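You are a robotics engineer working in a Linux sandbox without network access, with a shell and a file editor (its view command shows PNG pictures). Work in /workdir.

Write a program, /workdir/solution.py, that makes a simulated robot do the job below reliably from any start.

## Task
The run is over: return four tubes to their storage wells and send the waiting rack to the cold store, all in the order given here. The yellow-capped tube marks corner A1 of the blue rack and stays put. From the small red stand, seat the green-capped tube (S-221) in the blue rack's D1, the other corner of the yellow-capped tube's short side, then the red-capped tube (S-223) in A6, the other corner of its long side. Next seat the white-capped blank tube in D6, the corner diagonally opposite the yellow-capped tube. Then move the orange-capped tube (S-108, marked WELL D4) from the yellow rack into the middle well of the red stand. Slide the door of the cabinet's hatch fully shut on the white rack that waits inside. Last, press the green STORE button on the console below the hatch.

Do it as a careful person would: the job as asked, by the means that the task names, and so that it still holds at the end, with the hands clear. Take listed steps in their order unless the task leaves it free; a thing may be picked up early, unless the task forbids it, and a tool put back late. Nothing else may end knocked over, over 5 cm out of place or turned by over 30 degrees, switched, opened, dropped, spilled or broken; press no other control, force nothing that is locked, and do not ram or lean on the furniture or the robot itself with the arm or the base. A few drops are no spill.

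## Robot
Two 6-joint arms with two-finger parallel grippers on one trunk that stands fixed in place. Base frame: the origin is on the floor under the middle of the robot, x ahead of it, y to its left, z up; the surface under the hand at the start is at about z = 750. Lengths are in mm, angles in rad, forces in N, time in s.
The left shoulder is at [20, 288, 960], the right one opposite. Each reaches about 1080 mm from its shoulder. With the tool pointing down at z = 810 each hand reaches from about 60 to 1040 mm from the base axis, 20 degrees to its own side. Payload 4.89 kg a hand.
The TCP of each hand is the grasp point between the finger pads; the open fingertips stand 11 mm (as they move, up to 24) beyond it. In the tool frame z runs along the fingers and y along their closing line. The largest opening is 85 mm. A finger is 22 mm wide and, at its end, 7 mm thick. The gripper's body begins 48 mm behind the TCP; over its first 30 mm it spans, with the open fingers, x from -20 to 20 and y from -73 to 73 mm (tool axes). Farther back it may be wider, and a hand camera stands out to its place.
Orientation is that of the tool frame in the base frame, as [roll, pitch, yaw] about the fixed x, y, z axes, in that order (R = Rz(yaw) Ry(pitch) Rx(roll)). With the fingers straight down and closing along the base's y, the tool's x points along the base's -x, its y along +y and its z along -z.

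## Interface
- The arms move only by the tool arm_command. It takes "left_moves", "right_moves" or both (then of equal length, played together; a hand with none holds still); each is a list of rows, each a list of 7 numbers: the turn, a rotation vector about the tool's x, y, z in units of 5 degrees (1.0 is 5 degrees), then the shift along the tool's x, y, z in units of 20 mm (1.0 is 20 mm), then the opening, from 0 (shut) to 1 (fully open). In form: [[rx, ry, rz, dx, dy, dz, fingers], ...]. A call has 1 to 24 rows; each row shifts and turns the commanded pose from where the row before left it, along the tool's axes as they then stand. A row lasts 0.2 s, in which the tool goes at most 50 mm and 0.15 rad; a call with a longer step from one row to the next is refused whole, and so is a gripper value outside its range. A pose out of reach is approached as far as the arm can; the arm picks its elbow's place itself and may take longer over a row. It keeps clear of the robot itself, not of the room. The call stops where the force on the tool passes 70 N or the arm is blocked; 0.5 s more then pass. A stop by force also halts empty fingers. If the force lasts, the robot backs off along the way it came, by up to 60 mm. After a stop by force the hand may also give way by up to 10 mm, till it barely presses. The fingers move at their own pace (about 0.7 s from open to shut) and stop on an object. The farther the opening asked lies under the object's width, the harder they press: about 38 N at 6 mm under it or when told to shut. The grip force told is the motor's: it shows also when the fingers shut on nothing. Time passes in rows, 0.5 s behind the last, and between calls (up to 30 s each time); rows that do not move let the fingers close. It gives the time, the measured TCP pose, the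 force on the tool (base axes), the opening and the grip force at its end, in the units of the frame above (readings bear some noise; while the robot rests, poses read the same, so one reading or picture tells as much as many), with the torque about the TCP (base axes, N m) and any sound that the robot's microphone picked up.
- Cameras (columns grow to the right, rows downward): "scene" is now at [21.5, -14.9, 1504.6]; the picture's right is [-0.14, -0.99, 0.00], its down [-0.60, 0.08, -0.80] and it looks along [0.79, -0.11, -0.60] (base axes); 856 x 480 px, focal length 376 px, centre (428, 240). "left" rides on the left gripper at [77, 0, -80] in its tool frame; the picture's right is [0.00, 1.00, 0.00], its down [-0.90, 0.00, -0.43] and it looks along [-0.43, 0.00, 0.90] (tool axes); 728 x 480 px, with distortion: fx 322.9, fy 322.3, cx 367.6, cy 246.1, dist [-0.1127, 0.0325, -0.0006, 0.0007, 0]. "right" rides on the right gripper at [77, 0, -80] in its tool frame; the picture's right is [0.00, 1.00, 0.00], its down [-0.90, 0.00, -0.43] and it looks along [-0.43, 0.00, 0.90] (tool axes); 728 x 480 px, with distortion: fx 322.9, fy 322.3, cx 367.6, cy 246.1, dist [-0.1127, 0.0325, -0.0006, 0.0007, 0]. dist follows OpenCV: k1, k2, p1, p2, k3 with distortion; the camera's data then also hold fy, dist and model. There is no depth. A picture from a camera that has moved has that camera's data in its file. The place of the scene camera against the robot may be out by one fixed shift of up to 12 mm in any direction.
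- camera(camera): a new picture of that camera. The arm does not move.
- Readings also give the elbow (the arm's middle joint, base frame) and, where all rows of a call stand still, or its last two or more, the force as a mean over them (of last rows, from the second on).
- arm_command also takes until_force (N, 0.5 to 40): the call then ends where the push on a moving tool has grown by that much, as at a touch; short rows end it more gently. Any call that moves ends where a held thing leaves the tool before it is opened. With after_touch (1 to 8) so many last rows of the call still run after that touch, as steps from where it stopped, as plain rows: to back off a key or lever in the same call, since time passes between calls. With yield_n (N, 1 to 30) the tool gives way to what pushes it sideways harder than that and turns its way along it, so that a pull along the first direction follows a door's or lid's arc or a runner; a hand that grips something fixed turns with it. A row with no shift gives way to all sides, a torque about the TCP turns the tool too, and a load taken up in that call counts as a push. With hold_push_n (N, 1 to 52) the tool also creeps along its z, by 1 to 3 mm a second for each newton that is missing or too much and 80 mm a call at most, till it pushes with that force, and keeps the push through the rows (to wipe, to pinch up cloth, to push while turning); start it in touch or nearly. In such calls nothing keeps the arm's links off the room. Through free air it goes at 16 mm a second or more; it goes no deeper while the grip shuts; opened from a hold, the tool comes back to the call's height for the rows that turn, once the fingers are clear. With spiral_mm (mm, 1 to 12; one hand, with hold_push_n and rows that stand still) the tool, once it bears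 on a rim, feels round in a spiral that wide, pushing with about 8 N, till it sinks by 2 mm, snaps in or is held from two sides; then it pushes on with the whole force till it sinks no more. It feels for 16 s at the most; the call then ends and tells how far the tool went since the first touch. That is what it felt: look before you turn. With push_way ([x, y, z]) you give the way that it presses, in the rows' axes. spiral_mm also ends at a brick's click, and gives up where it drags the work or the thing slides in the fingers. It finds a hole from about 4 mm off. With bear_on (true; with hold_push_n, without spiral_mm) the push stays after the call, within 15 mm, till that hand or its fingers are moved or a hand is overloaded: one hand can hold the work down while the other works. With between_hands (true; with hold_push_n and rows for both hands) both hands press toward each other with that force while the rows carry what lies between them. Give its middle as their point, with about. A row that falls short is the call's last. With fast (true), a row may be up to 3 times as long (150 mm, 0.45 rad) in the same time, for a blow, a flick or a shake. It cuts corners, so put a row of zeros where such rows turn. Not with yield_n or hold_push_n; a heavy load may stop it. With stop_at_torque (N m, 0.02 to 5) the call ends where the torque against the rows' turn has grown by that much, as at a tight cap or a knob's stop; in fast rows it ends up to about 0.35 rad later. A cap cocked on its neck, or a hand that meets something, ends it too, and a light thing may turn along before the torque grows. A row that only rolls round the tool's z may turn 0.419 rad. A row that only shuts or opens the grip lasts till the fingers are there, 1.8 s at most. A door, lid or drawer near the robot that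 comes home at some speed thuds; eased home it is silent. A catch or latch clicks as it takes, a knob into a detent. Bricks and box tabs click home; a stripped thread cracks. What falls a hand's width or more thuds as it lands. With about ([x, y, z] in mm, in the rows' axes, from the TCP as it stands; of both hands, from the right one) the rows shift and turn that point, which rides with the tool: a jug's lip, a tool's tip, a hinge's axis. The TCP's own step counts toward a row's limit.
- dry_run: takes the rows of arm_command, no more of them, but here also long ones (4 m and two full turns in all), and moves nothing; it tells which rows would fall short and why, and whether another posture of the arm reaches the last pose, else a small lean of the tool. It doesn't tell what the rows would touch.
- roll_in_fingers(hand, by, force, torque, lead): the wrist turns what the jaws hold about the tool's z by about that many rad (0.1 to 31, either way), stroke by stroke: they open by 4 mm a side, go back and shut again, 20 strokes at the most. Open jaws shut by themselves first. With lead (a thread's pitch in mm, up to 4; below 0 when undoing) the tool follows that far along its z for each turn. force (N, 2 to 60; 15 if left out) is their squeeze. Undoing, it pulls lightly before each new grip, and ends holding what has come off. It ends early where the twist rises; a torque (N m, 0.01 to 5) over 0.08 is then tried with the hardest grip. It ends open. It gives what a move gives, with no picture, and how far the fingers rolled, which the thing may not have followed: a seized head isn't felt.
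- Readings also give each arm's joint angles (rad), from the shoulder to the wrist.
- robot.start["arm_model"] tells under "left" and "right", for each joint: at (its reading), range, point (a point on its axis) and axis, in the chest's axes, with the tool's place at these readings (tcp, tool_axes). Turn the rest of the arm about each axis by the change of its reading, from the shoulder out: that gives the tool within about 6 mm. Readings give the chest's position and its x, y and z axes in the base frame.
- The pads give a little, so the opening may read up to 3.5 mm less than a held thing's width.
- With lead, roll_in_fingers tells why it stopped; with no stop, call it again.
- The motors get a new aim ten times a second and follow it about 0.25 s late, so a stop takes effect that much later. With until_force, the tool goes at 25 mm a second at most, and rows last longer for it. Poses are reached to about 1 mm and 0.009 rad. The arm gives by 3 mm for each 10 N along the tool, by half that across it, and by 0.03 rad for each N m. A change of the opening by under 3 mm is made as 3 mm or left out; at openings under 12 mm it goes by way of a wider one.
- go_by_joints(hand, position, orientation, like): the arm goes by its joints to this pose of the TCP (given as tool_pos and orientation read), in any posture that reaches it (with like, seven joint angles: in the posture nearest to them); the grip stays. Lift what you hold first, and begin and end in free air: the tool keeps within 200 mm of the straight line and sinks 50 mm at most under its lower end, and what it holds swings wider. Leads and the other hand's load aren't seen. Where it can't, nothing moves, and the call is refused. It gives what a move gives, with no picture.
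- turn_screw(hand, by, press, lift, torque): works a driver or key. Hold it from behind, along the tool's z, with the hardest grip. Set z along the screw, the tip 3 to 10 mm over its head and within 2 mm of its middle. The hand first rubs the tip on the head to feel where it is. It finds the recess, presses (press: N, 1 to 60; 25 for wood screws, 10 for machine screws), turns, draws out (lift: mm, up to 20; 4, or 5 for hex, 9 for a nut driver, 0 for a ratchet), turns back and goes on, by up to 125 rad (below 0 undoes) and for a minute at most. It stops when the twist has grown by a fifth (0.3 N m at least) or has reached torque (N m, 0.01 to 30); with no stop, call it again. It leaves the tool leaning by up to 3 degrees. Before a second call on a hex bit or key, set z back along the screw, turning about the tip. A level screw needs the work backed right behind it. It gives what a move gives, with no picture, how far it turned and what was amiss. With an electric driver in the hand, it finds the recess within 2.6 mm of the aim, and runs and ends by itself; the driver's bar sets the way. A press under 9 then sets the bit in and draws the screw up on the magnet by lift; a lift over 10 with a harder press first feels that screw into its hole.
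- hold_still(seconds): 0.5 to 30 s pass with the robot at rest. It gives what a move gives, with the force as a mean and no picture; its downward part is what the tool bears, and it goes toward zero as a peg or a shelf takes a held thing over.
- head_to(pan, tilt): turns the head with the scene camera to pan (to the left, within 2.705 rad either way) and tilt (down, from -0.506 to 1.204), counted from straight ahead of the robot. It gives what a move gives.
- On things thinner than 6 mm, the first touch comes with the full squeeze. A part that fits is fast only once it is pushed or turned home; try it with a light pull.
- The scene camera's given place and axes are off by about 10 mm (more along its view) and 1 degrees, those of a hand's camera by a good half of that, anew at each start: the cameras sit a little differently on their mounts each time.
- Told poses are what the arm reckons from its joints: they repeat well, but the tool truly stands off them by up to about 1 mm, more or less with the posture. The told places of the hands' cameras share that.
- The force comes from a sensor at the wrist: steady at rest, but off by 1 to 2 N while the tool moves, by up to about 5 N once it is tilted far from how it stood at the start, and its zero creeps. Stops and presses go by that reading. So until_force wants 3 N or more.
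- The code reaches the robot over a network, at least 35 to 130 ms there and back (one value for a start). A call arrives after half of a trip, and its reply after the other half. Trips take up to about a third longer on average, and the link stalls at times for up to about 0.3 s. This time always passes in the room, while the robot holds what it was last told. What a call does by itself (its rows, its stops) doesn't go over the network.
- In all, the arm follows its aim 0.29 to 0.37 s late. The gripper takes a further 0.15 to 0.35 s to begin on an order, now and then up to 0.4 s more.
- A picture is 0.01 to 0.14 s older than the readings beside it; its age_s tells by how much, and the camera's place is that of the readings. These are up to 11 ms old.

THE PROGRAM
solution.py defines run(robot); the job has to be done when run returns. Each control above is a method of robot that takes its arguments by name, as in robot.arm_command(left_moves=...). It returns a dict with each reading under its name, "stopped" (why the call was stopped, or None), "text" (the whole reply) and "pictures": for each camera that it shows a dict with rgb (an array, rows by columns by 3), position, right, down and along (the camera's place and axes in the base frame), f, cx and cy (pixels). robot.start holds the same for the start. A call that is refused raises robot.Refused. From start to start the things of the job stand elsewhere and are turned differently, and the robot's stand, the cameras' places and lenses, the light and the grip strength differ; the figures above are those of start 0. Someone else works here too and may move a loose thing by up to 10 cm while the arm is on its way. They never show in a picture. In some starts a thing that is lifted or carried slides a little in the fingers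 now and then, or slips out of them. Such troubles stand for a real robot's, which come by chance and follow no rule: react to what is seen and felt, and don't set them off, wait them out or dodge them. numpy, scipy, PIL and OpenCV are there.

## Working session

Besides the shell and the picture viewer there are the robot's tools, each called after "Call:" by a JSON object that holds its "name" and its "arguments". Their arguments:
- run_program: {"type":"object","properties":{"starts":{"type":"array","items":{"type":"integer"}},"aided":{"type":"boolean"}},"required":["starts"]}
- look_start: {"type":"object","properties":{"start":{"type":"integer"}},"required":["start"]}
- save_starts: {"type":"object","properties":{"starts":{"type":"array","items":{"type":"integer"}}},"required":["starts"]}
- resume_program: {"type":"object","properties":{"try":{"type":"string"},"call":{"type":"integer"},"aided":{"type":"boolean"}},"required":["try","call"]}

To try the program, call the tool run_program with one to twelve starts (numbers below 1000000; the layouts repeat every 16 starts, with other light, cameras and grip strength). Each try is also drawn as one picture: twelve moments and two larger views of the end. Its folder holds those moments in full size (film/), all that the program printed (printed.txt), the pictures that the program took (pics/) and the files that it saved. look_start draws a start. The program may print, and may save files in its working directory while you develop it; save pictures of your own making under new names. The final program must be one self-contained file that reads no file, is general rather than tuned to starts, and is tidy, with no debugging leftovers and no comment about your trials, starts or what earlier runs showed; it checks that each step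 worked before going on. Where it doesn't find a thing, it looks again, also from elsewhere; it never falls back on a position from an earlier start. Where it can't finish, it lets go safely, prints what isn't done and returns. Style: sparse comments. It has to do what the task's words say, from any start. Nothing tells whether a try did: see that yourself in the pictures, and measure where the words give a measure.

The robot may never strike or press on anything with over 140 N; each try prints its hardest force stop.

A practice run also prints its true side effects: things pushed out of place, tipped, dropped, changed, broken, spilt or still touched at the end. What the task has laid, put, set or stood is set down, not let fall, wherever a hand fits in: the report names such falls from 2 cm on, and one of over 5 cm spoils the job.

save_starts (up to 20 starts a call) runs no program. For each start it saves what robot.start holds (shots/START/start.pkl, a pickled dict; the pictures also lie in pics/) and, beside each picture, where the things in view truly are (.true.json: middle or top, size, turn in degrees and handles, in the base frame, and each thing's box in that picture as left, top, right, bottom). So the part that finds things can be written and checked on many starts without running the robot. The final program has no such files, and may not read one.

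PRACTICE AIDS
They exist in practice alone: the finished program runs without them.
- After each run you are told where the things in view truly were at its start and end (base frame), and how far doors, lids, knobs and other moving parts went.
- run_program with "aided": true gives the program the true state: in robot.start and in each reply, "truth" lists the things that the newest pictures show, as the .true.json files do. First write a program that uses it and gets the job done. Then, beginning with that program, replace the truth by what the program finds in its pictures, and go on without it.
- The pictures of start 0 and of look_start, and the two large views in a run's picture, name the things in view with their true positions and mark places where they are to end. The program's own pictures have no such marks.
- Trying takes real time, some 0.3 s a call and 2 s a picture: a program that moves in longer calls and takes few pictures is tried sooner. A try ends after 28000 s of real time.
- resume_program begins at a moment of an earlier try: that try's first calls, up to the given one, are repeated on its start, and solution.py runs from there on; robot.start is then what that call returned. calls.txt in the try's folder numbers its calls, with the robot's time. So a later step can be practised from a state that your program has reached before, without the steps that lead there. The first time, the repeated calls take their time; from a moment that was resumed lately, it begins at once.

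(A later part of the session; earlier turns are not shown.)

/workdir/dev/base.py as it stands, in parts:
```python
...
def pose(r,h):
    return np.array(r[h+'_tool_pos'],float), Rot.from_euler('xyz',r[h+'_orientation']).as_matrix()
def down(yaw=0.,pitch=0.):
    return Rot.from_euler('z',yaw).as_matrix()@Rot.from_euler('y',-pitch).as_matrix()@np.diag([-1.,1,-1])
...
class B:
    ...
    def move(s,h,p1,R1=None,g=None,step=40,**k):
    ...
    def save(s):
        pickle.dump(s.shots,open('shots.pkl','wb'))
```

View /workdir/v/a.png

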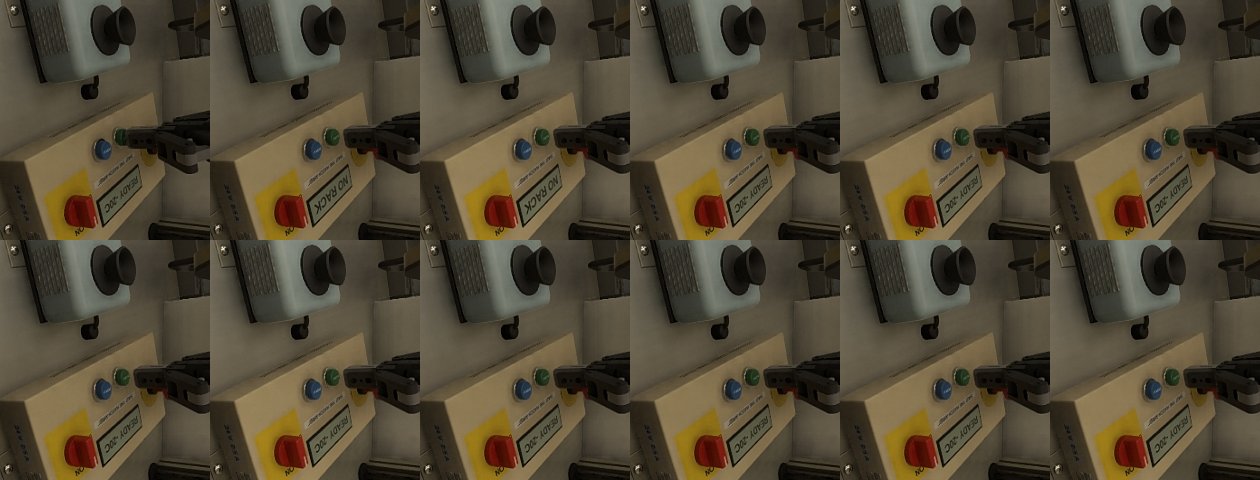

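```bash
cd /workdir; cat > dev/e4.py <<'E'
import sys
def things(r):
    t=r.get('truth',[])
    return t['things'] if isinstance(t,dict) else t
def run(robot):
    sys.stdout,old=open('log.txt','w'),sys.stdout
    b=B(robot)
    try: go(robot,b)
    finally:
        b.save(); sys.stdout.close(); sys.stdout=old
def go(robot,b):
    T={}
    def upd(r):
        for t in things(r): T[t['name']]=t
    upd(robot.start)
    W=lambda n:np.array(T[n]['top'][:2])
    off=T['store button']['centre'][1]-335
    h='left' if off>-100 else 'right'
    b.move('right',[280,-330,1350],down()); b.move('left',[280,330,1350],down())
    b.r=robot.head_to(pan=0,tilt=0.85); b.shot('scene','bench')
    b.r=robot.head_to(pan=0,tilt=0.25); b.shot('scene','hatch')
    def shot(n):
        r=b.shot(h,n); r['tool']=pose(b.r,h); r['width']=b.r[h+'_gripper_width']; upd(r)
        print('  ',n,W('blue rack well d-one'),W('small tube stand centre well'),[(t['name'][:6],t['centre'],t['tilt']) for t in things(r) if t['name'].endswith(('tube','cap')) and t['centre'][0]<1000 and (t['tilt']>1 or t['centre'][2] not in (775,797))])
        return r
    def look(c,yaw,z=885,back=40,pitch=0.,g=None):
        R=down(yaw,pitch); b.move(h,np.r_[c,z]-back*down(yaw)[:,0],R,g=g)
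    def grip(g):
        b.g[h]=g; b.r=robot.arm_command(**{h+'_moves':[[0,0,0,0,0,0,g]]}); print('grip',b.r['time_s'],b.r[h+'_gripper_width'],b.r[h+'_finger_force'],b.r[h+'_force'],b.r[h+'_tool_pos'])
    blue=lambda:(W('blue rack well d-one')+W('blue rack well a-six'))/2
    stand=lambda:W('small tube stand centre well')
    b.move(h,[600,70+off,1080],down()); shot('over')
    Y=np.pi/2 if h=='left' else -np.pi/2
    look(blue(),-Y,900,g=1.); shot('cal')
    look(blue(),0,900); shot('cal')
    look(blue(),0,900,back=-20,pitch=0.35); shot('cal')
    look(blue(),Y,900,back=90,pitch=-0.35); shot('cal')
    look(blue(),Y,885); shot('cal')
    R=down(Y)
    yel=np.array([583,175+off])
    def src(i):
        if i==3: return yel
        a=np.radians(T['small tube stand centre well']['yaw'])
        return stand()+[-28,28,0][i]*np.array([np.cos(a),np.sin(a)])
    for i,dn in enumerate(['blue rack well d-one','blue rack well a-six','blue rack well d-six','small tube stand centre well']):
        look(stand() if i<3 else yel+[27,-45],Y,g=0.35); r=shot('look')
        if i==3:
            c=[t['centre'] for t in things(r) if t['name']=='sample tube' and t['centre'][0]<1000]
            if c: yel=np.array(min(c,key=lambda p:np.hypot(*(p[:2]-yel)))[:2])
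        b.move(h,[*src(i),838],R); shot('hover')
        b.move(h,[*src(i),838],R)
        b.move(h,[*src(i),806],R,until_force=5)
        grip(0.)
        b.move(h,[*src(i),870],R); shot('lifted')
        look(blue() if i<3 else stand(),Y); shot('target')
        b.move(h,[*W(dn),870],R)
        b.move(h,[*W(dn),842],R); shot('aim')
        b.move(h,[*W(dn),842],R)
        b.move(h,[*W(dn),801],R,until_force=4)
        grip(0.35)
        b.move(h,[*W(dn),880],R)
    look(stand(),Y); shot('after')
    look(blue(),Y); shot('after')
    b.move(h,[650,150+off,1100],down())
    H=down(0,np.pi/2)
    b.move(h,[760,230+off,1280],H,g=1.); shot('door')
    b.move(h,[760,60+off,1280],H,g=1.); shot('door')
    b.move(h,[900,160+off,1280],H,g=1.); shot('door')
    b.move(h,[930,89+off,1240],H,g=0.6); shot('door')
    b.move(h,[1012,89+off,1240],H,until_force=8)
    grip(0.)
    b.move(h,[1012,245+off,1240],H,until_force=15,yield_n=6)
    grip(0.4); p,_=pose(b.r,h)
    b.move(h,p-[100,0,0],H,g=0.4)
    b.move(h,[800,160+off,1280],H,g=1.); shot('shut')
    b.move(h,[700,250+off,1100],down())
    b.move(h,[818,335+off,900],down(),g=1.); shot('console')
    b.move(h,[818,335+off,840],down(),g=0.); shot('console')
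    b.move(h,[818,335+off,818],down(),until_force=8); print(b.r.get('heard'))
    b.move(h,[818,335+off,900],down(),g=1.); shot('console')
E
cat dev/base.py dev/e4.py > solution.py
```

```text
(no output)
```

Call:
{"name": "run_program", "arguments": {"starts": [1,2,3,4,5,7,9,13], "aided": true}}

```text
start 1: the program ran to its end; ended at 145 s after 118 calls; force stops 0; side effects: none; picture: runs/007_start1/film.png
truly, at the start (base frame, mm): sample tube middle [470.0, 218.0, 775.0], turned -90.0 degrees; blue rack well d-one top [534.0, 9.0, 753.0], turned -99.0 degrees; sample tube middle [470.0, 162.0, 775.0], turned -90.0 degrees; blue rack well a-six top [572.0, -89.0, 753.0], turned -99.0 degrees; blank tube middle [470.0, 190.0, 775.0], turned -90.0 degrees; blue rack well d-six top [519.0, -80.0, 753.0], turned -99.0 degrees; sample tube middle [583.0, 175.0, 775.0], turned -90.0 degrees; small tube stand centre well top [470.0, 190.0, 753.0], turned -90.0 degrees; hatch sliding door middle [1067.0, -21.0, 1283.0], slid to 142.0 (shut 0.0, open 232.0); store button middle [818.0, 335.0, 799.0], slid to -0.0 (shut 0.0, open 3.0); clear guard door middle [650.0, 611.0, 1416.0], turned to 0.0 degrees (shut 0.0, open 60.0)
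truly, at the end (base frame, mm): sample tube middle [535.0, 9.0, 775.0], turned -90.0 degrees; blue rack well d-one top [534.0, 9.0, 753.0], turned -99.0 degrees; sample tube middle [572.0, -89.0, 775.0], turned -90.0 degrees; blue rack well a-six top [572.0, -89.0, 753.0], turned -99.0 degrees; blank tube middle [519.0, -79.0, 775.0], turned -90.0 degrees; blue rack well d-six top [519.0, -80.0, 753.0], turned -99.0 degrees; sample tube middle [470.0, 190.0, 775.0], turned -90.0 degrees; small tube stand centre well top [470.0, 190.0, 753.0], turned -90.0 degrees; hatch sliding door middle [1067.0, 121.0, 1283.0], slid to -0.0 (shut 0.0, open 232.0); store button middle [818.0, 335.0, 799.0], slid to -0.0 (shut 0.0, open 3.0); expired sample tube middle [587.0, 0.0, 775.0], turned -87.0 degrees; fetch button middle [818.0, 295.0, 799.0], slid to -0.0 (shut 0.0, open 3.0); emergency stop knob middle [855.0, 408.0, 819.0], slid to 0.0 (shut 0.0, open 6.0); vortexer cup middle [705.0, 325.0, 824.0], slid to -0.0 (shut 0.0, open 3.0); cell main switch middle [855.0, 238.0, 801.0], turned to 90.0 degrees (shut 0.0, open 90.0); vortexer mode dial middle [632.0, 342.0, 817.0], turned to 0.0 degrees (shut 0.0, open 90.0)
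truly, parts that move: hatch sliding door slides from 0 (shut) to 232 (open) mm: 142 at the start, -0 to 142 on the way, -0 at the end; store button slides from 0 (shut) to 3 (open) mm: -0 at the start, -0 to 3 on the way, -0 at the end; clear guard door turns from 0 (shut) to 60 (open) degrees: 0 at the start, 0 to 0 on the way, 0 at the end; warmer temperature dial turns from 0 (shut) to 180 (open) degrees: 0 at the start, 0 to 0 on the way, 0 at the end; vortexer mode dial turns from 0 (shut) to 90 (open) degrees: 0 at the start, 0 to 0 on the way, 0 at the end; vortexer cup slides from 0 (shut) to 3 (open) mm: -0 at the start, -0 to -0 on the way, -0 at the end; transfer carriage slides from 0 (shut) to 330 (open) mm: 0 at the start, 0 to 0 on the way, 0 at the end; fetch button slides from 0 (shut) to 3 (open) mm: -0 at the start, -0 to -0 on the way, -0 at the end

start 2: the program ran to its end; ended at 149 s after 118 calls; force stops 0; side effects: none; picture: runs/007_start2/film.png
truly, at the start (base frame, mm): sample tube middle [470.0, 218.0, 775.0], turned -90.0 degrees; blue rack well d-one top [475.0, -16.0, 753.0], turned -31.0 degrees; sample tube middle [470.0, 162.0, 775.0], turned -90.0 degrees; blue rack well a-six top [579.0, -16.0, 753.0], turned -31.0 degrees; blank tube middle [470.0, 190.0, 775.0], turned -90.0 degrees; blue rack well d-six top [552.0, -62.0, 753.0], turned -31.0 degrees; sample tube middle [583.0, 175.0, 775.0], turned -90.0 degrees; small tube stand centre well top [470.0, 190.0, 753.0], turned -90.0 degrees; hatch sliding door middle [1067.0, -21.0, 1283.0], slid to 142.0 (shut 0.0, open 232.0); store button middle [818.0, 335.0, 799.0], slid to -0.0 (shut 0.0, open 3.0); expired sample tube middle [502.0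, 30.0, 775.0], turned -19.0 degrees; clear guard door middle [650.0, 611.0, 1416.0], turned to 0.0 degrees (shut 0.0, open 60.0)
truly, at the end (base frame, mm): sample tube middle [476.0, -15.0, 775.0], turned -90.0 degrees; blue rack well d-one top [475.0, -16.0, 753.0], turned -31.0 degrees; sample tube middle [580.0, -16.0, 775.0], turned -90.0 degrees; blue rack well a-six top [580.0, -16.0, 753.0], turned -31.0 degrees; blank tube middle [553.0, -62.0, 775.0], turned -90.0 degrees; blue rack well d-six top [552.0, -62.0, 753.0], turned -31.0 degrees; sample tube middle [470.0, 190.0, 775.0], turned -90.0 degrees; small tube stand centre well top [470.0, 190.0, 753.0], turned -90.0 degrees; hatch sliding door middle [1067.0, 121.0, 1283.0], slid to -0.0 (shut 0.0, open 232.0); store button middle [818.0, 335.0, 799.0], slid to -0.0 (shut 0.0, open 3.0); expired sample tube middle [502.0, 30.0, 775.0], turned -19.0 degrees; fetch button middle [818.0, 295.0, 799.0], slid to -0.0 (shut 0.0, open 3.0); emergency stop knob middle [855.0, 408.0, 819.0], slid to 0.0 (shut 0.0, open 6.0); vortexer cup middle [705.0, 325.0, 824.0], slid to -0.0 (shut 0.0, open 3.0); cell main switch middle [855.0, 238.0, 801.0], turned to 90.0 degrees (shut 0.0, open 90.0); vortexer mode dial middle [632.0, 342.0, 817.0], turned to 0.0 degrees (shut 0.0, open 90.0)
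truly, parts that move: hatch sliding door slides from 0 (shut) to 232 (open) mm: 142 at the start, -0 to 142 on the way, -0 at the end; store button slides from 0 (shut) to 3 (open) mm: -0 at the start, -0 to 2.4 on the way, -0 at the end; clear guard door turns from 0 (shut) to 60 (open) degrees: 0 at the start, 0 to 0 on the way, 0 at the end; warmer temperature dial turns from 0 (shut) to 180 (open) degrees: 0 at the start, 0 to 0 on the way, 0 at the end; vortexer mode dial turns from 0 (shut) to 90 (open) degrees: 0 at the start, 0 to 0 on the way, 0 at the end; vortexer cup slides from 0 (shut) to 3 (open) mm: -0 at the start, -0 to -0 on the way, -0 at the end; transfer carriage slides from 0 (shut) to 330 (open) mm: 0 at the start, 0 to 0 on the way, 0 at the end; fetch button slides from 0 (shut) to 3 (open) mm: -0 at the start, -0 to -0 on the way, -0 at the end

start 3: the program ran to its end; ended at 140 s after 118 calls; force stops 0; side effects: none; picture: runs/007_start3/film.png
truly, at the start (base frame, mm): sample tube middle [470.0, 218.0, 775.0], turned -90.0 degrees; blue rack well d-one top [588.0, -8.0, 753.0], turned 166.0 degrees; blue rack well a-six top [488.0, -38.0, 753.0], turned 166.0 degrees; blue rack well d-six top [501.0, 14.0, 753.0], turned 166.0 degrees; small tube stand centre well top [470.0, 190.0, 753.0], turned -90.0 degrees; hatch sliding door middle [1067.0, -21.0, 1283.0], slid to 142.0 (shut 0.0, open 232.0); store button middle [818.0, 335.0, 799.0], slid to -0.0 (shut 0.0, open 3.0); expired sample tube middle [575.0, -60.0, 775.0], turned 178.0 degrees; clear guard door middle [651.0, 611.0, 1416.0], turned to 0.0 degrees (shut 0.0, open 60.0)
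truly, at the end (base frame, mm): sample tube middle [589.0, -8.0, 775.0], turned -91.0 degrees; blue rack well d-one top [588.0, -8.0, 753.0], turned 166.0 degrees; sample tube middle [488.0, -39.0, 775.0], turned -90.0 degrees; blue rack well a-six top [488.0, -38.0, 753.0], turned 166.0 degrees; blank tube middle [502.0, 14.0, 775.0], turned -90.0 degrees; blue rack well d-six top [501.0, 14.0, 753.0], turned 166.0 degrees; sample tube middle [470.0, 190.0, 775.0], turned -90.0 degrees; small tube stand centre well top [470.0, 190.0, 753.0], turned -90.0 degrees; hatch sliding door middle [1067.0, 121.0, 1283.0], slid to -0.0 (shut 0.0, open 232.0); store button middle [818.0, 335.0, 799.0], slid to -0.0 (shut 0.0, open 3.0); expired sample tube middle [575.0, -60.0, 775.0], turned 178.0 degrees; fetch button middle [818.0, 295.0, 799.0], slid to -0.0 (shut 0.0, open 3.0); emergency stop knob middle [855.0, 408.0, 819.0], slid to 0.0 (shut 0.0, open 6.0); vortexer cup middle [705.0, 325.0, 824.0], slid to -0.0 (shut 0.0, open 3.0); cell main switch middle [855.0, 238.0, 801.0], turned to 90.0 degrees (shut 0.0, open 90.0); vortexer mode dial middle [632.0, 342.0, 817.0], turned to 0.0 degrees (shut 0.0, open 90.0)
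truly, parts that move: hatch sliding door slides from 0 (shut) to 232 (open) mm: 142 at the start, -0 to 142 on the way, -0 at the end; store button slides from 0 (shut) to 3 (open) mm: -0 at the start, -0 to 2.5 on the way, -0 at the end; clear guard door turns from 0 (shut) to 60 (open) degrees: 0 at the start, 0 to 0 on the way, 0 at the end; warmer temperature dial turns from 0 (shut) to 180 (open) degrees: 0 at the start, 0 to 0 on the way, 0 at the end; warmer start button slides from 0 (shut) to 3 (open) mm: -0 at the start, -0 to -0 on the way, -0 at the end; vortexer mode dial turns from 0 (shut) to 90 (open) degrees: 0 at the start, 0 to 0 on the way, 0 at the end; vortexer cup slides from 0 (shut) to 3 (open) mm: -0 at the start, -0 to -0 on the way, -0 at the end; transfer carriage slides from 0 (shut) to 330 (open) mm: 0 at the start, 0 to 0 on the way, 0 at the end

start 4: the program ran to its end; ended at 145 s after 118 calls; force stops 0; side effects: none; picture: runs/007_start4/film.png
truly, at the start (base frame, mm): sample tube middle [470.0, 218.0, 775.0], turned -90.0 degrees; blue rack well d-one top [484.0, -33.0, 753.0], turned -17.0 degrees; sample tube middle [470.0, 162.0, 775.0], turned -90.0 degrees; blue rack well a-six top [586.0, -7.0, 753.0], turned -17.0 degrees; blank tube middle [470.0, 190.0, 775.0], turned -90.0 degrees; blue rack well d-six top [570.0, -59.0, 753.0], turned -17.0 degrees; sample tube middle [583.0, 175.0, 775.0], turned -90.0 degrees; small tube stand centre well top [470.0, 190.0, 753.0], turned -90.0 degrees; hatch sliding door middle [1067.0, -21.0, 1283.0], slid to 142.0 (shut 0.0, open 232.0); store button middle [818.0, 335.0, 799.0], slid to -0.0 (shut 0.0, open 3.0)
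truly, at the end (base frame, mm): sample tube middle [484.0, -33.0, 775.0], turned -90.0 degrees; blue rack well d-one top [484.0, -33.0, 753.0], turned -17.0 degrees; sample tube middle [585.0, -7.0, 775.0], turned -88.0 degrees; blue rack well a-six top [586.0, -7.0, 753.0], turned -17.0 degrees; blank tube middle [570.0, -58.0, 775.0], turned -88.0 degrees; blue rack well d-six top [570.0, -59.0, 753.0], turned -17.0 degrees; sample tube middle [468.0, 190.0, 775.0], turned -89.0 degrees; small tube stand centre well top [469.0, 190.0, 753.0], turned -88.0 degrees; hatch sliding door middle [1067.0, 121.0, 1283.0], slid to -0.0 (shut 0.0, open 232.0); store button middle [818.0, 335.0, 799.0], slid to -0.0 (shut 0.0, open 3.0); expired sample tube middle [500.0, 19.0, 775.0], turned -5.0 degrees; fetch button middle [818.0, 295.0, 799.0], slid to -0.0 (shut 0.0, open 3.0); emergency stop knob middle [855.0, 408.0, 819.0], slid to 0.0 (shut 0.0, open 6.0); vortexer cup middle [705.0, 325.0, 824.0], slid to -0.0 (shut 0.0, open 3.0); cell main switch middle [855.0, 238.0, 801.0], turned to 90.0 degrees (shut 0.0, open 90.0); vortexer mode dial middle [632.0, 342.0, 817.0], turned to 0.0 degrees (shut 0.0, open 90.0)
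truly, parts that move: hatch sliding door slides from 0 (shut) to 232 (open) mm: 142 at the start, -0 to 142.2 on the way, -0 at the end; store button slides from 0 (shut) to 3 (open) mm: -0 at the start, -0 to 2.5 on the way, -0 at the end; warmer temperature dial turns from 0 (shut) to 180 (open) degrees: 0 at the start, 0 to 0 on the way, 0 at the end; vortexer mode dial turns from 0 (shut) to 90 (open) degrees: 0 at the start, 0 to 0 on the way, 0 at the end; vortexer cup slides from 0 (shut) to 3 (open) mm: -0 at the start, -0 to -0 on the way, -0 at the end; clear guard door turns from 0 (shut) to 60 (open) degrees: 0 at the start, 0 to 0 on the way, 0 at the end; transfer carriage slides from 0 (shut) to 330 (open) mm: 0 at the start, 0 to 0 on the way, 0 at the end; fetch button slides from 0 (shut) to 3 (open) mm: -0 at the start, -0 to -0 on the way, -0 at the end

start 5: the program ran to its end; ended at 140 s after 118 calls; force stops 0; side effects: none; picture: runs/007_start5/film.png
truly, at the start (base frame, mm): sample tube middle [470.0, 218.0, 775.0], turned -90.0 degrees; blue rack well d-one top [483.0, 39.0, 753.0], turned -107.0 degrees; sample tube middle [470.0, 162.0, 775.0], turned -90.0 degrees; blue rack well a-six top [507.0, -63.0, 753.0], turned -107.0 degrees; blank tube middle [470.0, 190.0, 775.0], turned -90.0 degrees; blue rack well d-six top [456.0, -47.0, 753.0], turned -107.0 degrees; small tube stand centre well top [470.0, 190.0, 753.0], turned -90.0 degrees; hatch sliding door middle [1067.0, -21.0, 1283.0], slid to 142.0 (shut 0.0, open 232.0); store button middle [818.0, 335.0, 799.0], slid to -0.0 (shut 0.0, open 3.0); expired sample tube middle [534.0, 23.0, 775.0], turned -95.0 degrees; clear guard door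 middle [651.0, 611.0, 1416.0], turned to 0.0 degrees (shut 0.0, open 60.0)
truly, at the end (base frame, mm): sample tube middle [484.0, 38.0, 775.0], turned -90.0 degrees; blue rack well d-one top [483.0, 39.0, 753.0], turned -107.0 degrees; sample tube middle [509.0, -63.0, 775.0], turned -90.0 degrees; blue rack well a-six top [508.0, -63.0, 753.0], turned -107.0 degrees; blank tube middle [457.0, -47.0, 775.0], turned -90.0 degrees; blue rack well d-six top [456.0, -47.0, 753.0], turned -107.0 degrees; sample tube middle [469.0, 190.0, 775.0], turned -90.0 degrees; small tube stand centre well top [470.0, 190.0, 753.0], turned -90.0 degrees; hatch sliding door middle [1067.0, 121.0, 1283.0], slid to -0.0 (shut 0.0, open 232.0); store button middle [818.0, 335.0, 799.0], slid to -0.0 (shut 0.0, open 3.0); expired sample tube middle [535.0, 23.0, 775.0], turned -95.0 degrees; fetch button middle [818.0, 295.0, 799.0], slid to -0.0 (shut 0.0, open 3.0); emergency stop knob middle [855.0, 408.0, 819.0], slid to 0.0 (shut 0.0, open 6.0); vortexer cup middle [705.0, 325.0, 824.0], slid to -0.0 (shut 0.0, open 3.0); cell main switch middle [855.0, 238.0, 801.0], turned to 90.0 degrees (shut 0.0, open 90.0); vortexer mode dial middle [632.0, 342.0, 817.0], turned to 0.0 degrees (shut 0.0, open 90.0)
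truly, parts that move: hatch sliding door slides from 0 (shut) to 232 (open) mm: 142 at the start, -0 to 142.1 on the way, -0 at the end; store button slides from 0 (shut) to 3 (open) mm: -0 at the start, -0 to 2.4 on the way, -0 at the end; clear guard door turns from 0 (shut) to 60 (open) degrees: 0 at the start, 0 to 0 on the way, 0 at the end; warmer temperature dial turns from 0 (shut) to 180 (open) degrees: 0 at the start, 0 to 0 on the way, 0 at the end; vortexer mode dial turns from 0 (shut) to 90 (open) degrees: 0 at the start, 0 to 0 on the way, 0 at the end; vortexer cup slides from 0 (shut) to 3 (open) mm: -0 at the start, -0 to -0 on the way, -0 at the end; transfer carriage slides from 0 (shut) to 330 (open) mm: 0 at the start, 0 to 0 on the way, 0 at the end; fetch button slides from 0 (shut) to 3 (open) mm: -0 at the start, -0 to -0 on the way, -0 at the end

start 7: the program ran to its end; ended at 146 s after 118 calls; force stops 0; side effects: none; picture: runs/007_start7/film.png
truly, at the start (base frame, mm): blue rack well d-one top [603.0, -264.0, 753.0], turned -176.0 degrees; sample tube middle [470.0, -138.0, 775.0], turned -90.0 degrees; blue rack well a-six top [517.0, -324.0, 753.0], turned -176.0 degrees; blue rack well d-six top [513.0, -271.0, 753.0], turned -176.0 degrees; small tube stand centre well top [470.0, -110.0, 753.0], turned -90.0 degrees; hatch sliding door middle [1067.0, -321.0, 1283.0], slid to 142.0 (shut 0.0, open 232.0); store button middle [818.0, 35.0, 799.0], slid to -0.0 (shut 0.0, open 3.0); expired sample tube middle [607.0, -318.0, 775.0], turned -164.0 degrees; clear guard door middle [650.0, 311.0, 1416.0], turned to 0.0 degrees (shut 0.0, open 60.0)
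truly, at the end (base frame, mm): blue rack well d-one top [603.0, -264.0, 753.0], turned -176.0 degrees; sample tube middle [518.0, -325.0, 775.0], turned -90.0 degrees; blue rack well a-six top [517.0, -325.0, 753.0], turned -176.0 degrees; blue rack well d-six top [513.0, -271.0, 753.0], turned -176.0 degrees; small tube stand centre well top [470.0, -110.0, 753.0], turned -90.0 degrees; hatch sliding door middle [1067.0, -179.0, 1283.0], slid to -0.0 (shut 0.0, open 232.0); store button middle [818.0, 35.0, 799.0], slid to -0.0 (shut 0.0, open 3.0); expired sample tube middle [607.0, -318.0, 775.0], turned -164.0 degrees; fetch button middle [818.0, -5.0, 799.0], slid to -0.0 (shut 0.0, open 3.0); emergency stop knob middle [855.0, 108.0, 819.0], slid to 0.0 (shut 0.0, open 6.0); vortexer cup middle [705.0, 25.0, 824.0], slid to -0.0 (shut 0.0, open 3.0); cell main switch middle [855.0, -62.0, 801.0], turned to 90.0 degrees (shut 0.0, open 90.0); vortexer mode dial middle [632.0, 42.0, 817.0], turned to 0.0 degrees (shut 0.0, open 90.0); tube rack middle [610.0, -170.0, 763.0], turned -90.0 degrees; clear guard door middle [650.0, 311.0, 1416.0], turned to 0.0 degrees (shut 0.0, open 60.0); tube cap middle [603.0, -264.0, 797.0], turned -89.0 degrees
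truly, parts that move: hatch sliding door slides from 0 (shut) to 232 (open) mm: 142 at the start, -0 to 142 on the way, -0 at the end; store button slides from 0 (shut) to 3 (open) mm: -0 at the start, -0 to 3 on the way, -0 at the end; clear guard door turns from 0 (shut) to 60 (open) degrees: 0 at the start, 0 to 0 on the way, 0 at the end; warmer temperature dial turns from 0 (shut) to 180 (open) degrees: 0 at the start, 0 to 0 on the way, 0 at the end; warmer start button slides from 0 (shut) to 3 (open) mm: -0 at the start, -0 to -0 on the way, -0 at the end; vortexer mode dial turns from 0 (shut) to 90 (open) degrees: 0 at the start, 0 to 0 on the way, 0 at the end; vortexer cup slides from 0 (shut) to 3 (open) mm: -0 at the start, -0 to -0 on the way, -0 at the end; transfer carriage slides from 0 (shut) to 330 (open) mm: 0 at the start, 0 to 0 on the way, 0 at the end

start 9: the program ran to its end; ended at 143 s after 118 calls; force stops 0; side effects: none; picture: runs/007_start9/film.png
truly, at the start (base frame, mm): sample tube middle [470.0, 218.0, 775.0], turned -90.0 degrees; blue rack well d-one top [558.0, -79.0, 753.0], turned 53.0 degrees; blue rack well a-six top [570.0, 25.0, 753.0], turned 53.0 degrees; blank tube middle [470.0, 190.0, 775.0], turned -90.0 degrees; blue rack well d-six top [613.0, -8.0, 753.0], turned 53.0 degrees; small tube stand centre well top [470.0, 190.0, 753.0], turned -90.0 degrees; hatch sliding door middle [1067.0, -21.0, 1283.0], slid to 142.0 (shut 0.0, open 232.0); store button middle [818.0, 335.0, 799.0], slid to -0.0 (shut 0.0, open 3.0); expired sample tube middle [515.0, -46.0, 775.0], turned 65.0 degrees; clear guard door middle [651.0, 611.0, 1416.0], turned to 0.0 degrees (shut 0.0, open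 60.0)
truly, at the end (base frame, mm): blue rack well d-one top [558.0, -79.0, 753.0], turned 53.0 degrees; sample tube middle [571.0, 25.0, 775.0], turned -90.0 degrees; blue rack well a-six top [570.0, 25.0, 753.0], turned 53.0 degrees; blank tube middle [613.0, -8.0, 775.0], turned -90.0 degrees; blue rack well d-six top [613.0, -8.0, 753.0], turned 53.0 degrees; sample tube middle [470.0, 190.0, 775.0], turned -90.0 degrees; small tube stand centre well top [470.0, 190.0, 753.0], turned -90.0 degrees; hatch sliding door middle [1067.0, 121.0, 1283.0], slid to -0.0 (shut 0.0, open 232.0); store button middle [818.0, 335.0, 799.0], slid to -0.0 (shut 0.0, open 3.0); expired sample tube middle [515.0, -46.0, 775.0], turned 65.0 degrees; fetch button middle [818.0, 295.0, 799.0], slid to -0.0 (shut 0.0, open 3.0); emergency stop knob middle [855.0, 408.0, 819.0], slid to 0.0 (shut 0.0, open 6.0); vortexer cup middle [705.0, 325.0, 824.0], slid to -0.0 (shut 0.0, open 3.0); cell main switch middle [855.0, 238.0, 801.0], turned to 90.0 degrees (shut 0.0, open 90.0); vortexer mode dial middle [632.0, 342.0, 817.0], turned to 0.0 degrees (shut 0.0, open 90.0); tube rack middle [610.0, 130.0, 763.0], turned -90.0 degrees
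truly, parts that move: hatch sliding door slides from 0 (shut) to 232 (open) mm: 142 at the start, -0 to 142 on the way, -0 at the end; store button slides from 0 (shut) to 3 (open) mm: -0 at the start, -0 to 2.4 on the way, -0 at the end; clear guard door turns from 0 (shut) to 60 (open) degrees: 0 at the start, 0 to 0 on the way, 0 at the end; warmer temperature dial turns from 0 (shut) to 180 (open) degrees: 0 at the start, 0 to 0 on the way, 0 at the end; warmer start button slides from 0 (shut) to 3 (open) mm: -0 at the start, -0 to -0 on the way, -0 at the end; vortexer mode dial turns from 0 (shut) to 90 (open) degrees: 0 at the start, 0 to 0 on the way, 0 at the end; vortexer cup slides from 0 (shut) to 3 (open) mm: -0 at the start, -0 to -0 on the way, -0 at the end; transfer carriage slides from 0 (shut) to 330 (open) mm: 0 at the start, 0 to 0 on the way, 0 at the end

start 13: the program ran to its end; ended at 144 s after 118 calls; force stops 0; side effects: none; picture: runs/007_start13/film.png
truly, at the start (base frame, mm): sample tube middle [470.0, 218.0, 775.0], turned -90.0 degrees; blue rack well d-one top [450.0, -23.0, 753.0], turned -27.0 degrees; sample tube middle [470.0, 162.0, 775.0], turned -90.0 degrees; blue rack well a-six top [554.0, -15.0, 753.0], turned -27.0 degrees; blank tube middle [470.0, 190.0, 775.0], turned -90.0 degrees; blue rack well d-six top [530.0, -64.0, 753.0], turned -27.0 degrees; small tube stand centre well top [470.0, 190.0, 753.0], turned -90.0 degrees; hatch sliding door middle [1067.0, -21.0, 1283.0], slid to 142.0 (shut 0.0, open 232.0); store button middle [818.0, 335.0, 799.0], slid to -0.0 (shut 0.0, open 3.0); expired sample tube middle [474.0, 25.0, 775.0], turned -15.0 degrees
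truly, at the end (base frame, mm): sample tube middle [451.0, -22.0, 775.0], turned -90.0 degrees; blue rack well d-one top [450.0, -23.0, 753.0], turned -27.0 degrees; sample tube middle [555.0, -14.0, 775.0], turned -90.0 degrees; blue rack well a-six top [555.0, -15.0, 753.0], turned -27.0 degrees; blank tube middle [530.0, -63.0, 775.0], turned -90.0 degrees; blue rack well d-six top [530.0, -63.0, 753.0], turned -27.0 degrees; sample tube middle [470.0, 190.0, 775.0], turned -90.0 degrees; small tube stand centre well top [470.0, 190.0, 753.0], turned -90.0 degrees; hatch sliding door middle [1067.0, 121.0, 1283.0], slid to -0.0 (shut 0.0, open 232.0); store button middle [818.0, 335.0, 799.0], slid to -0.0 (shut 0.0, open 3.0); expired sample tube middle [474.0, 26.0, 775.0], turned -15.0 degrees; fetch button middle [818.0, 295.0, 799.0], slid to -0.0 (shut 0.0, open 3.0); emergency stop knob middle [855.0, 408.0, 819.0], slid to 0.0 (shut 0.0, open 6.0); vortexer cup middle [705.0, 325.0, 824.0], slid to -0.0 (shut 0.0, open 3.0); cell main switch middle [855.0, 238.0, 801.0], turned to 90.0 degrees (shut 0.0, open 90.0); vortexer mode dial middle [632.0, 342.0, 817.0], turned to 0.0 degrees (shut 0.0, open 90.0)
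truly, parts that move: hatch sliding door slides from 0 (shut) to 232 (open) mm: 142 at the start, -0 to 142 on the way, -0 at the end; store button slides from 0 (shut) to 3 (open) mm: -0 at the start, -0 to 2.4 on the way, -0 at the end; warmer temperature dial turns from 0 (shut) to 180 (open) degrees: 0 at the start, 0 to 0 on the way, 0 at the end; vortexer mode dial turns from 0 (shut) to 90 (open) degrees: 0 at the start, 0 to 0 on the way, 0 at the end; vortexer cup slides from 0 (shut) to 3 (open) mm: -0 at the start, -0 to -0 on the way, -0 at the end; clear guard door turns from 0 (shut) to 60 (open) degrees: 0 at the start, 0 to 0 on the way, 0 at the end; transfer carriage slides from 0 (shut) to 330 (open) mm: 0 at the start, 0 to 0 on the way, 0 at the end; fetch button slides from 0 (shut) to 3 (open) mm: -0 at the start, -0 to -0 on the way, -0 at the end
```

```bash
cd /workdir
for s in 1 2 3 4 5 7 9 13; do echo == $s; grep -E "aim|^grip.* 1[0-9]\.[0-9] " runs/007_start$s/log.txt | cut -c1-150 | sed 's/\.0\b//g'; done | head -80; du -sh runs; df -h . | tail -1
```

```text
== 1
grip 31.2 13.7 38 [0.3, -0.1, 0.2] [470.2, 217.5, 806.4]
   aim [534.   9.] [470. 190.] [('sample', [534, 9, 811], 1), ('tube c', [534, 9, 833], 1)]
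grip 50.7 13.7 37.7 [0.3, 0, 0.8] [470, 161.6, 805.8]
   aim [534.   9.] [470. 190.] [('sample', [572, -88, 811], 1), ('tube c', [573, -88, 834], 1)]
grip 71 13.7 37.9 [0, -0.6, 0.2] [470.3, 189.8, 805.1]
   aim [534.   9.] [470. 190.] [('blank ', [520, -80, 812], 1), ('tube c', [520, -80, 834], 1)]
grip 90.6 13.7 37.7 [-0.2, 0, 0.3] [583.1, 174.9, 805.7]
   aim [534.   9.] [470. 190.] [('sample', [471, 191, 811], 1), ('tube c', [471, 191, 833], 1)]
== 2
grip 32.4 13.7 25 [0.1, 0.9, 0.8] [470, 217.3, 806.7]
   aim [475. -16.] [470. 190.] [('sample', [475, -15, 810], 0), ('tube c', [475, -15, 832], 0)]
grip 52.8 13.7 24.8 [0.7, 0.3, 0.4] [470, 162.1, 806.5]
   aim [475. -16.] [470. 190.] [('sample', [580, -16, 811], 0), ('tube c', [580, -16, 833], 0)]
grip 72.4 13.7 25.2 [0.7, -0.2, 0.7] [469.8, 189.5, 806]
   aim [475. -16.] [470. 190.] [('blank ', [553, -62, 811], 1), ('tube c', [552, -61, 833], 1)]
grip 92.2 13.7 24.8 [0.1, 0.1, 0.3] [582.7, 174.9, 806.2]
   aim [475. -16.] [470. 190.] [('sample', [471, 190, 812], 0), ('tube c', [470, 190, 834], 0)]
== 3
grip 30.5 13.6 25 [0.3, -0.4, 0.7] [470.1, 218.1, 806.1]
   aim [588.  -8.] [470. 190.] [('sample', [588, -8, 811], 0), ('tube c', [589, -8, 833], 0)]
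grip 49.1 13.6 25.6 [0.2, -0.1, 0.6] [470, 162.1, 806.4]
   aim [588.  -8.] [470. 190.] [('sample', [488, -39, 811], 0), ('tube c', [488, -39, 833], 0)]
grip 67.7 13.6 25.9 [0.1, -0.9, 0.2] [469.4, 189.9, 806]
   aim [588.  -8.] [470. 190.] [('blank ', [501, 14, 811], 0), ('tube c', [501, 14, 833], 0)]
grip 85.3 13.6 25.1 [0.1, -0.2, 0.6] [582.8, 174.5, 806.2]
   aim [588.  -8.] [470. 190.] [('sample', [470, 190, 811], 1), ('tube c', [470, 190, 834], 1)]
== 4
grip 30.8 13.5 31.2 [0, 0.1, 0.1] [469.4, 217.5, 806.3]
   aim [484. -33.] [469. 190.] [('sample', [483, -32, 810], 1), ('tube c', [483, -33, 833], 1)]
grip 50.3 13.5 30.5 [0.2, 0, 0] [470.1, 162.3, 806.1]
   aim [484. -33.] [469. 190.] [('sample', [585, -7, 811], 0), ('tube c', [585, -7, 833], 0)]
grip 69.3 13.5 30.4 [-0.3, -0.1, -0.2] [469, 189.4, 806]
   aim [484. -33.] [469. 190.] [('blank ', [569, -58, 811], 1), ('tube c', [569, -58, 833], 1)]
grip 88.2 13.5 30.8 [-0.2, -0.3, 0.4] [583.1, 174.9, 805.5]
   aim [484. -33.] [469. 190.] [('sample', [469, 191, 813], 1), ('tube c', [468, 191, 835], 2)]
== 5
grip 30.5 13.5 36.9 [-0.3, -0.7, -0.1] [470.4, 218.8, 805.9]
   aim [483.  39.] [470. 190.] [('sample', [483, 39, 811], 1), ('tube c', [483, 39, 833], 1)]
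grip 48.5 13.5 36.6 [-0.3, -0.6, 0.5] [470, 162, 805.9]
   aim [483.  39.] [470. 190.] [('sample', [509, -62, 810], 1), ('tube c', [509, -62, 833], 1)]
grip 67.2 13.5 36.9 [-0.6, -0.2, 0] [469.5, 190.1, 805.7]
   aim [483.  39.] [470. 190.] [('blank ', [457, -46, 811], 1), ('tube c', [456, -46, 833], 1)]
grip 86 13.5 36.8 [-1, -0.2, -0.1] [583.4, 174.6, 806]
   aim [483.  39.] [470. 190.] [('sample', [470, 190, 811], 1), ('tube c', [470, 190, 833], 1)]
== 7
grip 31.7 13.5 37.8 [0, 0.1, 0.8] [470.5, -82.3, 806.2]
   aim [ 603. -264.] [ 470. -110.] [('sample', [602, -264, 811], 0), ('tube c', [603, -264, 833], 0)]
grip 51.7 13.5 37.9 [-0.3, 0, 1.2] [469.3, -137.7, 806.1]
   aim [ 603. -264.] [ 470. -110.] [('sample', [518, -324, 811], 1), ('tube c', [517, -324, 833], 1)]
grip 71.4 13.5 37.6 [0.1, 0.4, 0.9] [469.8, -109.7, 805.7]
   aim [ 603. -264.] [ 470. -110.] [('blank ', [513, -271, 811], 0), ('tube c', [513, -271, 833], 0)]
grip 91.4 13.5 37.9 [0.3, 0, 0.7] [582.8, -125.2, 805.7]
   aim [ 603. -264.] [ 470. -110.] [('sample', [470, -110, 812], 0), ('tube c', [470, -110, 834], 0)]
== 9
grip 30.3 13.7 33.7 [0.2, 0.1, 1.2] [469.5, 218.2, 805.6]
   aim [558. -79.] [470. 190.] [('sample', [558, -79, 811], 1), ('tube c', [558, -79, 833], 1)]
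grip 49.8 13.7 33.8 [0, 0.4, 0.8] [469.5, 161.7, 806.4]
   aim [558. -79.] [470. 190.] [('sample', [571, 24, 811], 1), ('tube c', [571, 24, 833], 1)]
grip 68 13.7 33.6 [0.1, 0.5, 0.7] [468.9, 190.1, 806.1]
   aim [558. -79.] [470. 190.] [('blank ', [613, -8, 811], 1), ('tube c', [613, -8, 833], 1)]
grip 86.1 13.7 33.8 [-0.4, 0.1, 0.8] [583.3, 175.5, 806]
   aim [558. -79.] [470. 190.] [('sample', [470, 189, 812], 1), ('tube c', [470, 189, 834], 1)]
== 13
grip 31.3 13.7 31.5 [0.3, 0, 0.2] [470.4, 218, 806.3]
   aim [450. -23.] [470. 190.] [('sample', [450, -24, 811], 0), ('tube c', [450, -24, 833], 0)]
grip 50.6 13.7 31.6 [0.7, 0.5, 0.1] [469.1, 162, 806.2]
   aim [450. -23.] [470. 190.] [('sample', [554, -15, 811], 1), ('tube c', [554, -15, 834], 1)]
grip 69.5 13.7 31.4 [0.4, 0.5, 0.8] [470.2, 189.4, 806.2]
   aim [450. -23.] [470. 190.] [('blank ', [530, -63, 811], 0), ('tube c', [530, -63, 834], 0)]
grip 88.8 13.7 32 [0.3, 0.2, 0.3] [583.1, 174.9, 805.5]
   aim [450. -23.] [470. 190.] [('sample', [470, 190, 812], 1), ('tube c', [470, 190, 834], 1)]
632M	runs
/dev/vda        252G  2.2G   79G   3% /
```

```bash
cd /workdir; cat > dev/data.py <<'E'
import pickle,cv2,numpy as np
ST=[1,2,3,4,5,7,9,13]
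def load(s): return pickle.load(open(f'/workdir/runs/007_start{s}/shots.pkl','rb'))
def things(r):
    t=r.get('truth',[])
    return t['things'] if isinstance(t,dict) else t
def grid(ims,n,name='a',rgb=True):
    ims=[(np.dstack([i]*3) if i.ndim==2 else i) for i in ims]
    ims=[np.clip(i,0,255).astype(np.uint8) for i in ims]
    H=max(i.shape[0] for i in ims);W=max(i.shape[1] for i in ims)
    ims=[np.pad(i,((0,H-i.shape[0]),(0,W-i.shape[1]),(0,0))) for i in ims]
    ims+= [ims[0]*0]*(-len(ims)%n)
    g=np.vstack([np.hstack(ims[i:i+n]) for i in range(0,len(ims),n)])
    cv2.imwrite(f'/workdir/v/{name}.png',g[:,:,::-1] if rgb else g)
E
cd dev; python3 - <<'E'
from data import *
ims=[[],[],[],[]]
for s in ST:
    S=load(s)
    if s==1: print([(i,n) for i,(n,c,r) in enumerate(S)])
    P=[r['pictures'][c]['rgb'] for n,c,r in S]
    ims[0].append(P[8][60:300,280:460]); ims[1].append(P[22][150:390,280:460]); ims[2].append(P[27][150:390,280:460]); ims[3].append(P[29][60:300,280:460])
grid(sum(ims,[]),8)
E
```

```text
[(0, 'bench'), (1, 'hatch'), (2, 'over'), (3, 'cal'), (4, 'cal'), (5, 'cal'), (6, 'cal'), (7, 'cal'), (8, 'look'), (9, 'hover'), (10, 'lifted'), (11, 'target'), (12, 'aim'), (13, 'look'), (14, 'hover'), (15, 'lifted'), (16, 'target'), (17, 'aim'), (18, 'look'), (19, 'hover'), (20, 'lifted'), (21, 'target'), (22, 'aim'), (23, 'look'), (24, 'hover'), (25, 'lifted'), (26, 'target'), (27, 'aim'), (28, 'after'), (29, 'after'), (30, 'door'), (31, 'door'), (32, 'door'), (33, 'door'), (34, 'shut'), (35, 'console'), (36, 'console'), (37, 'console')]
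```

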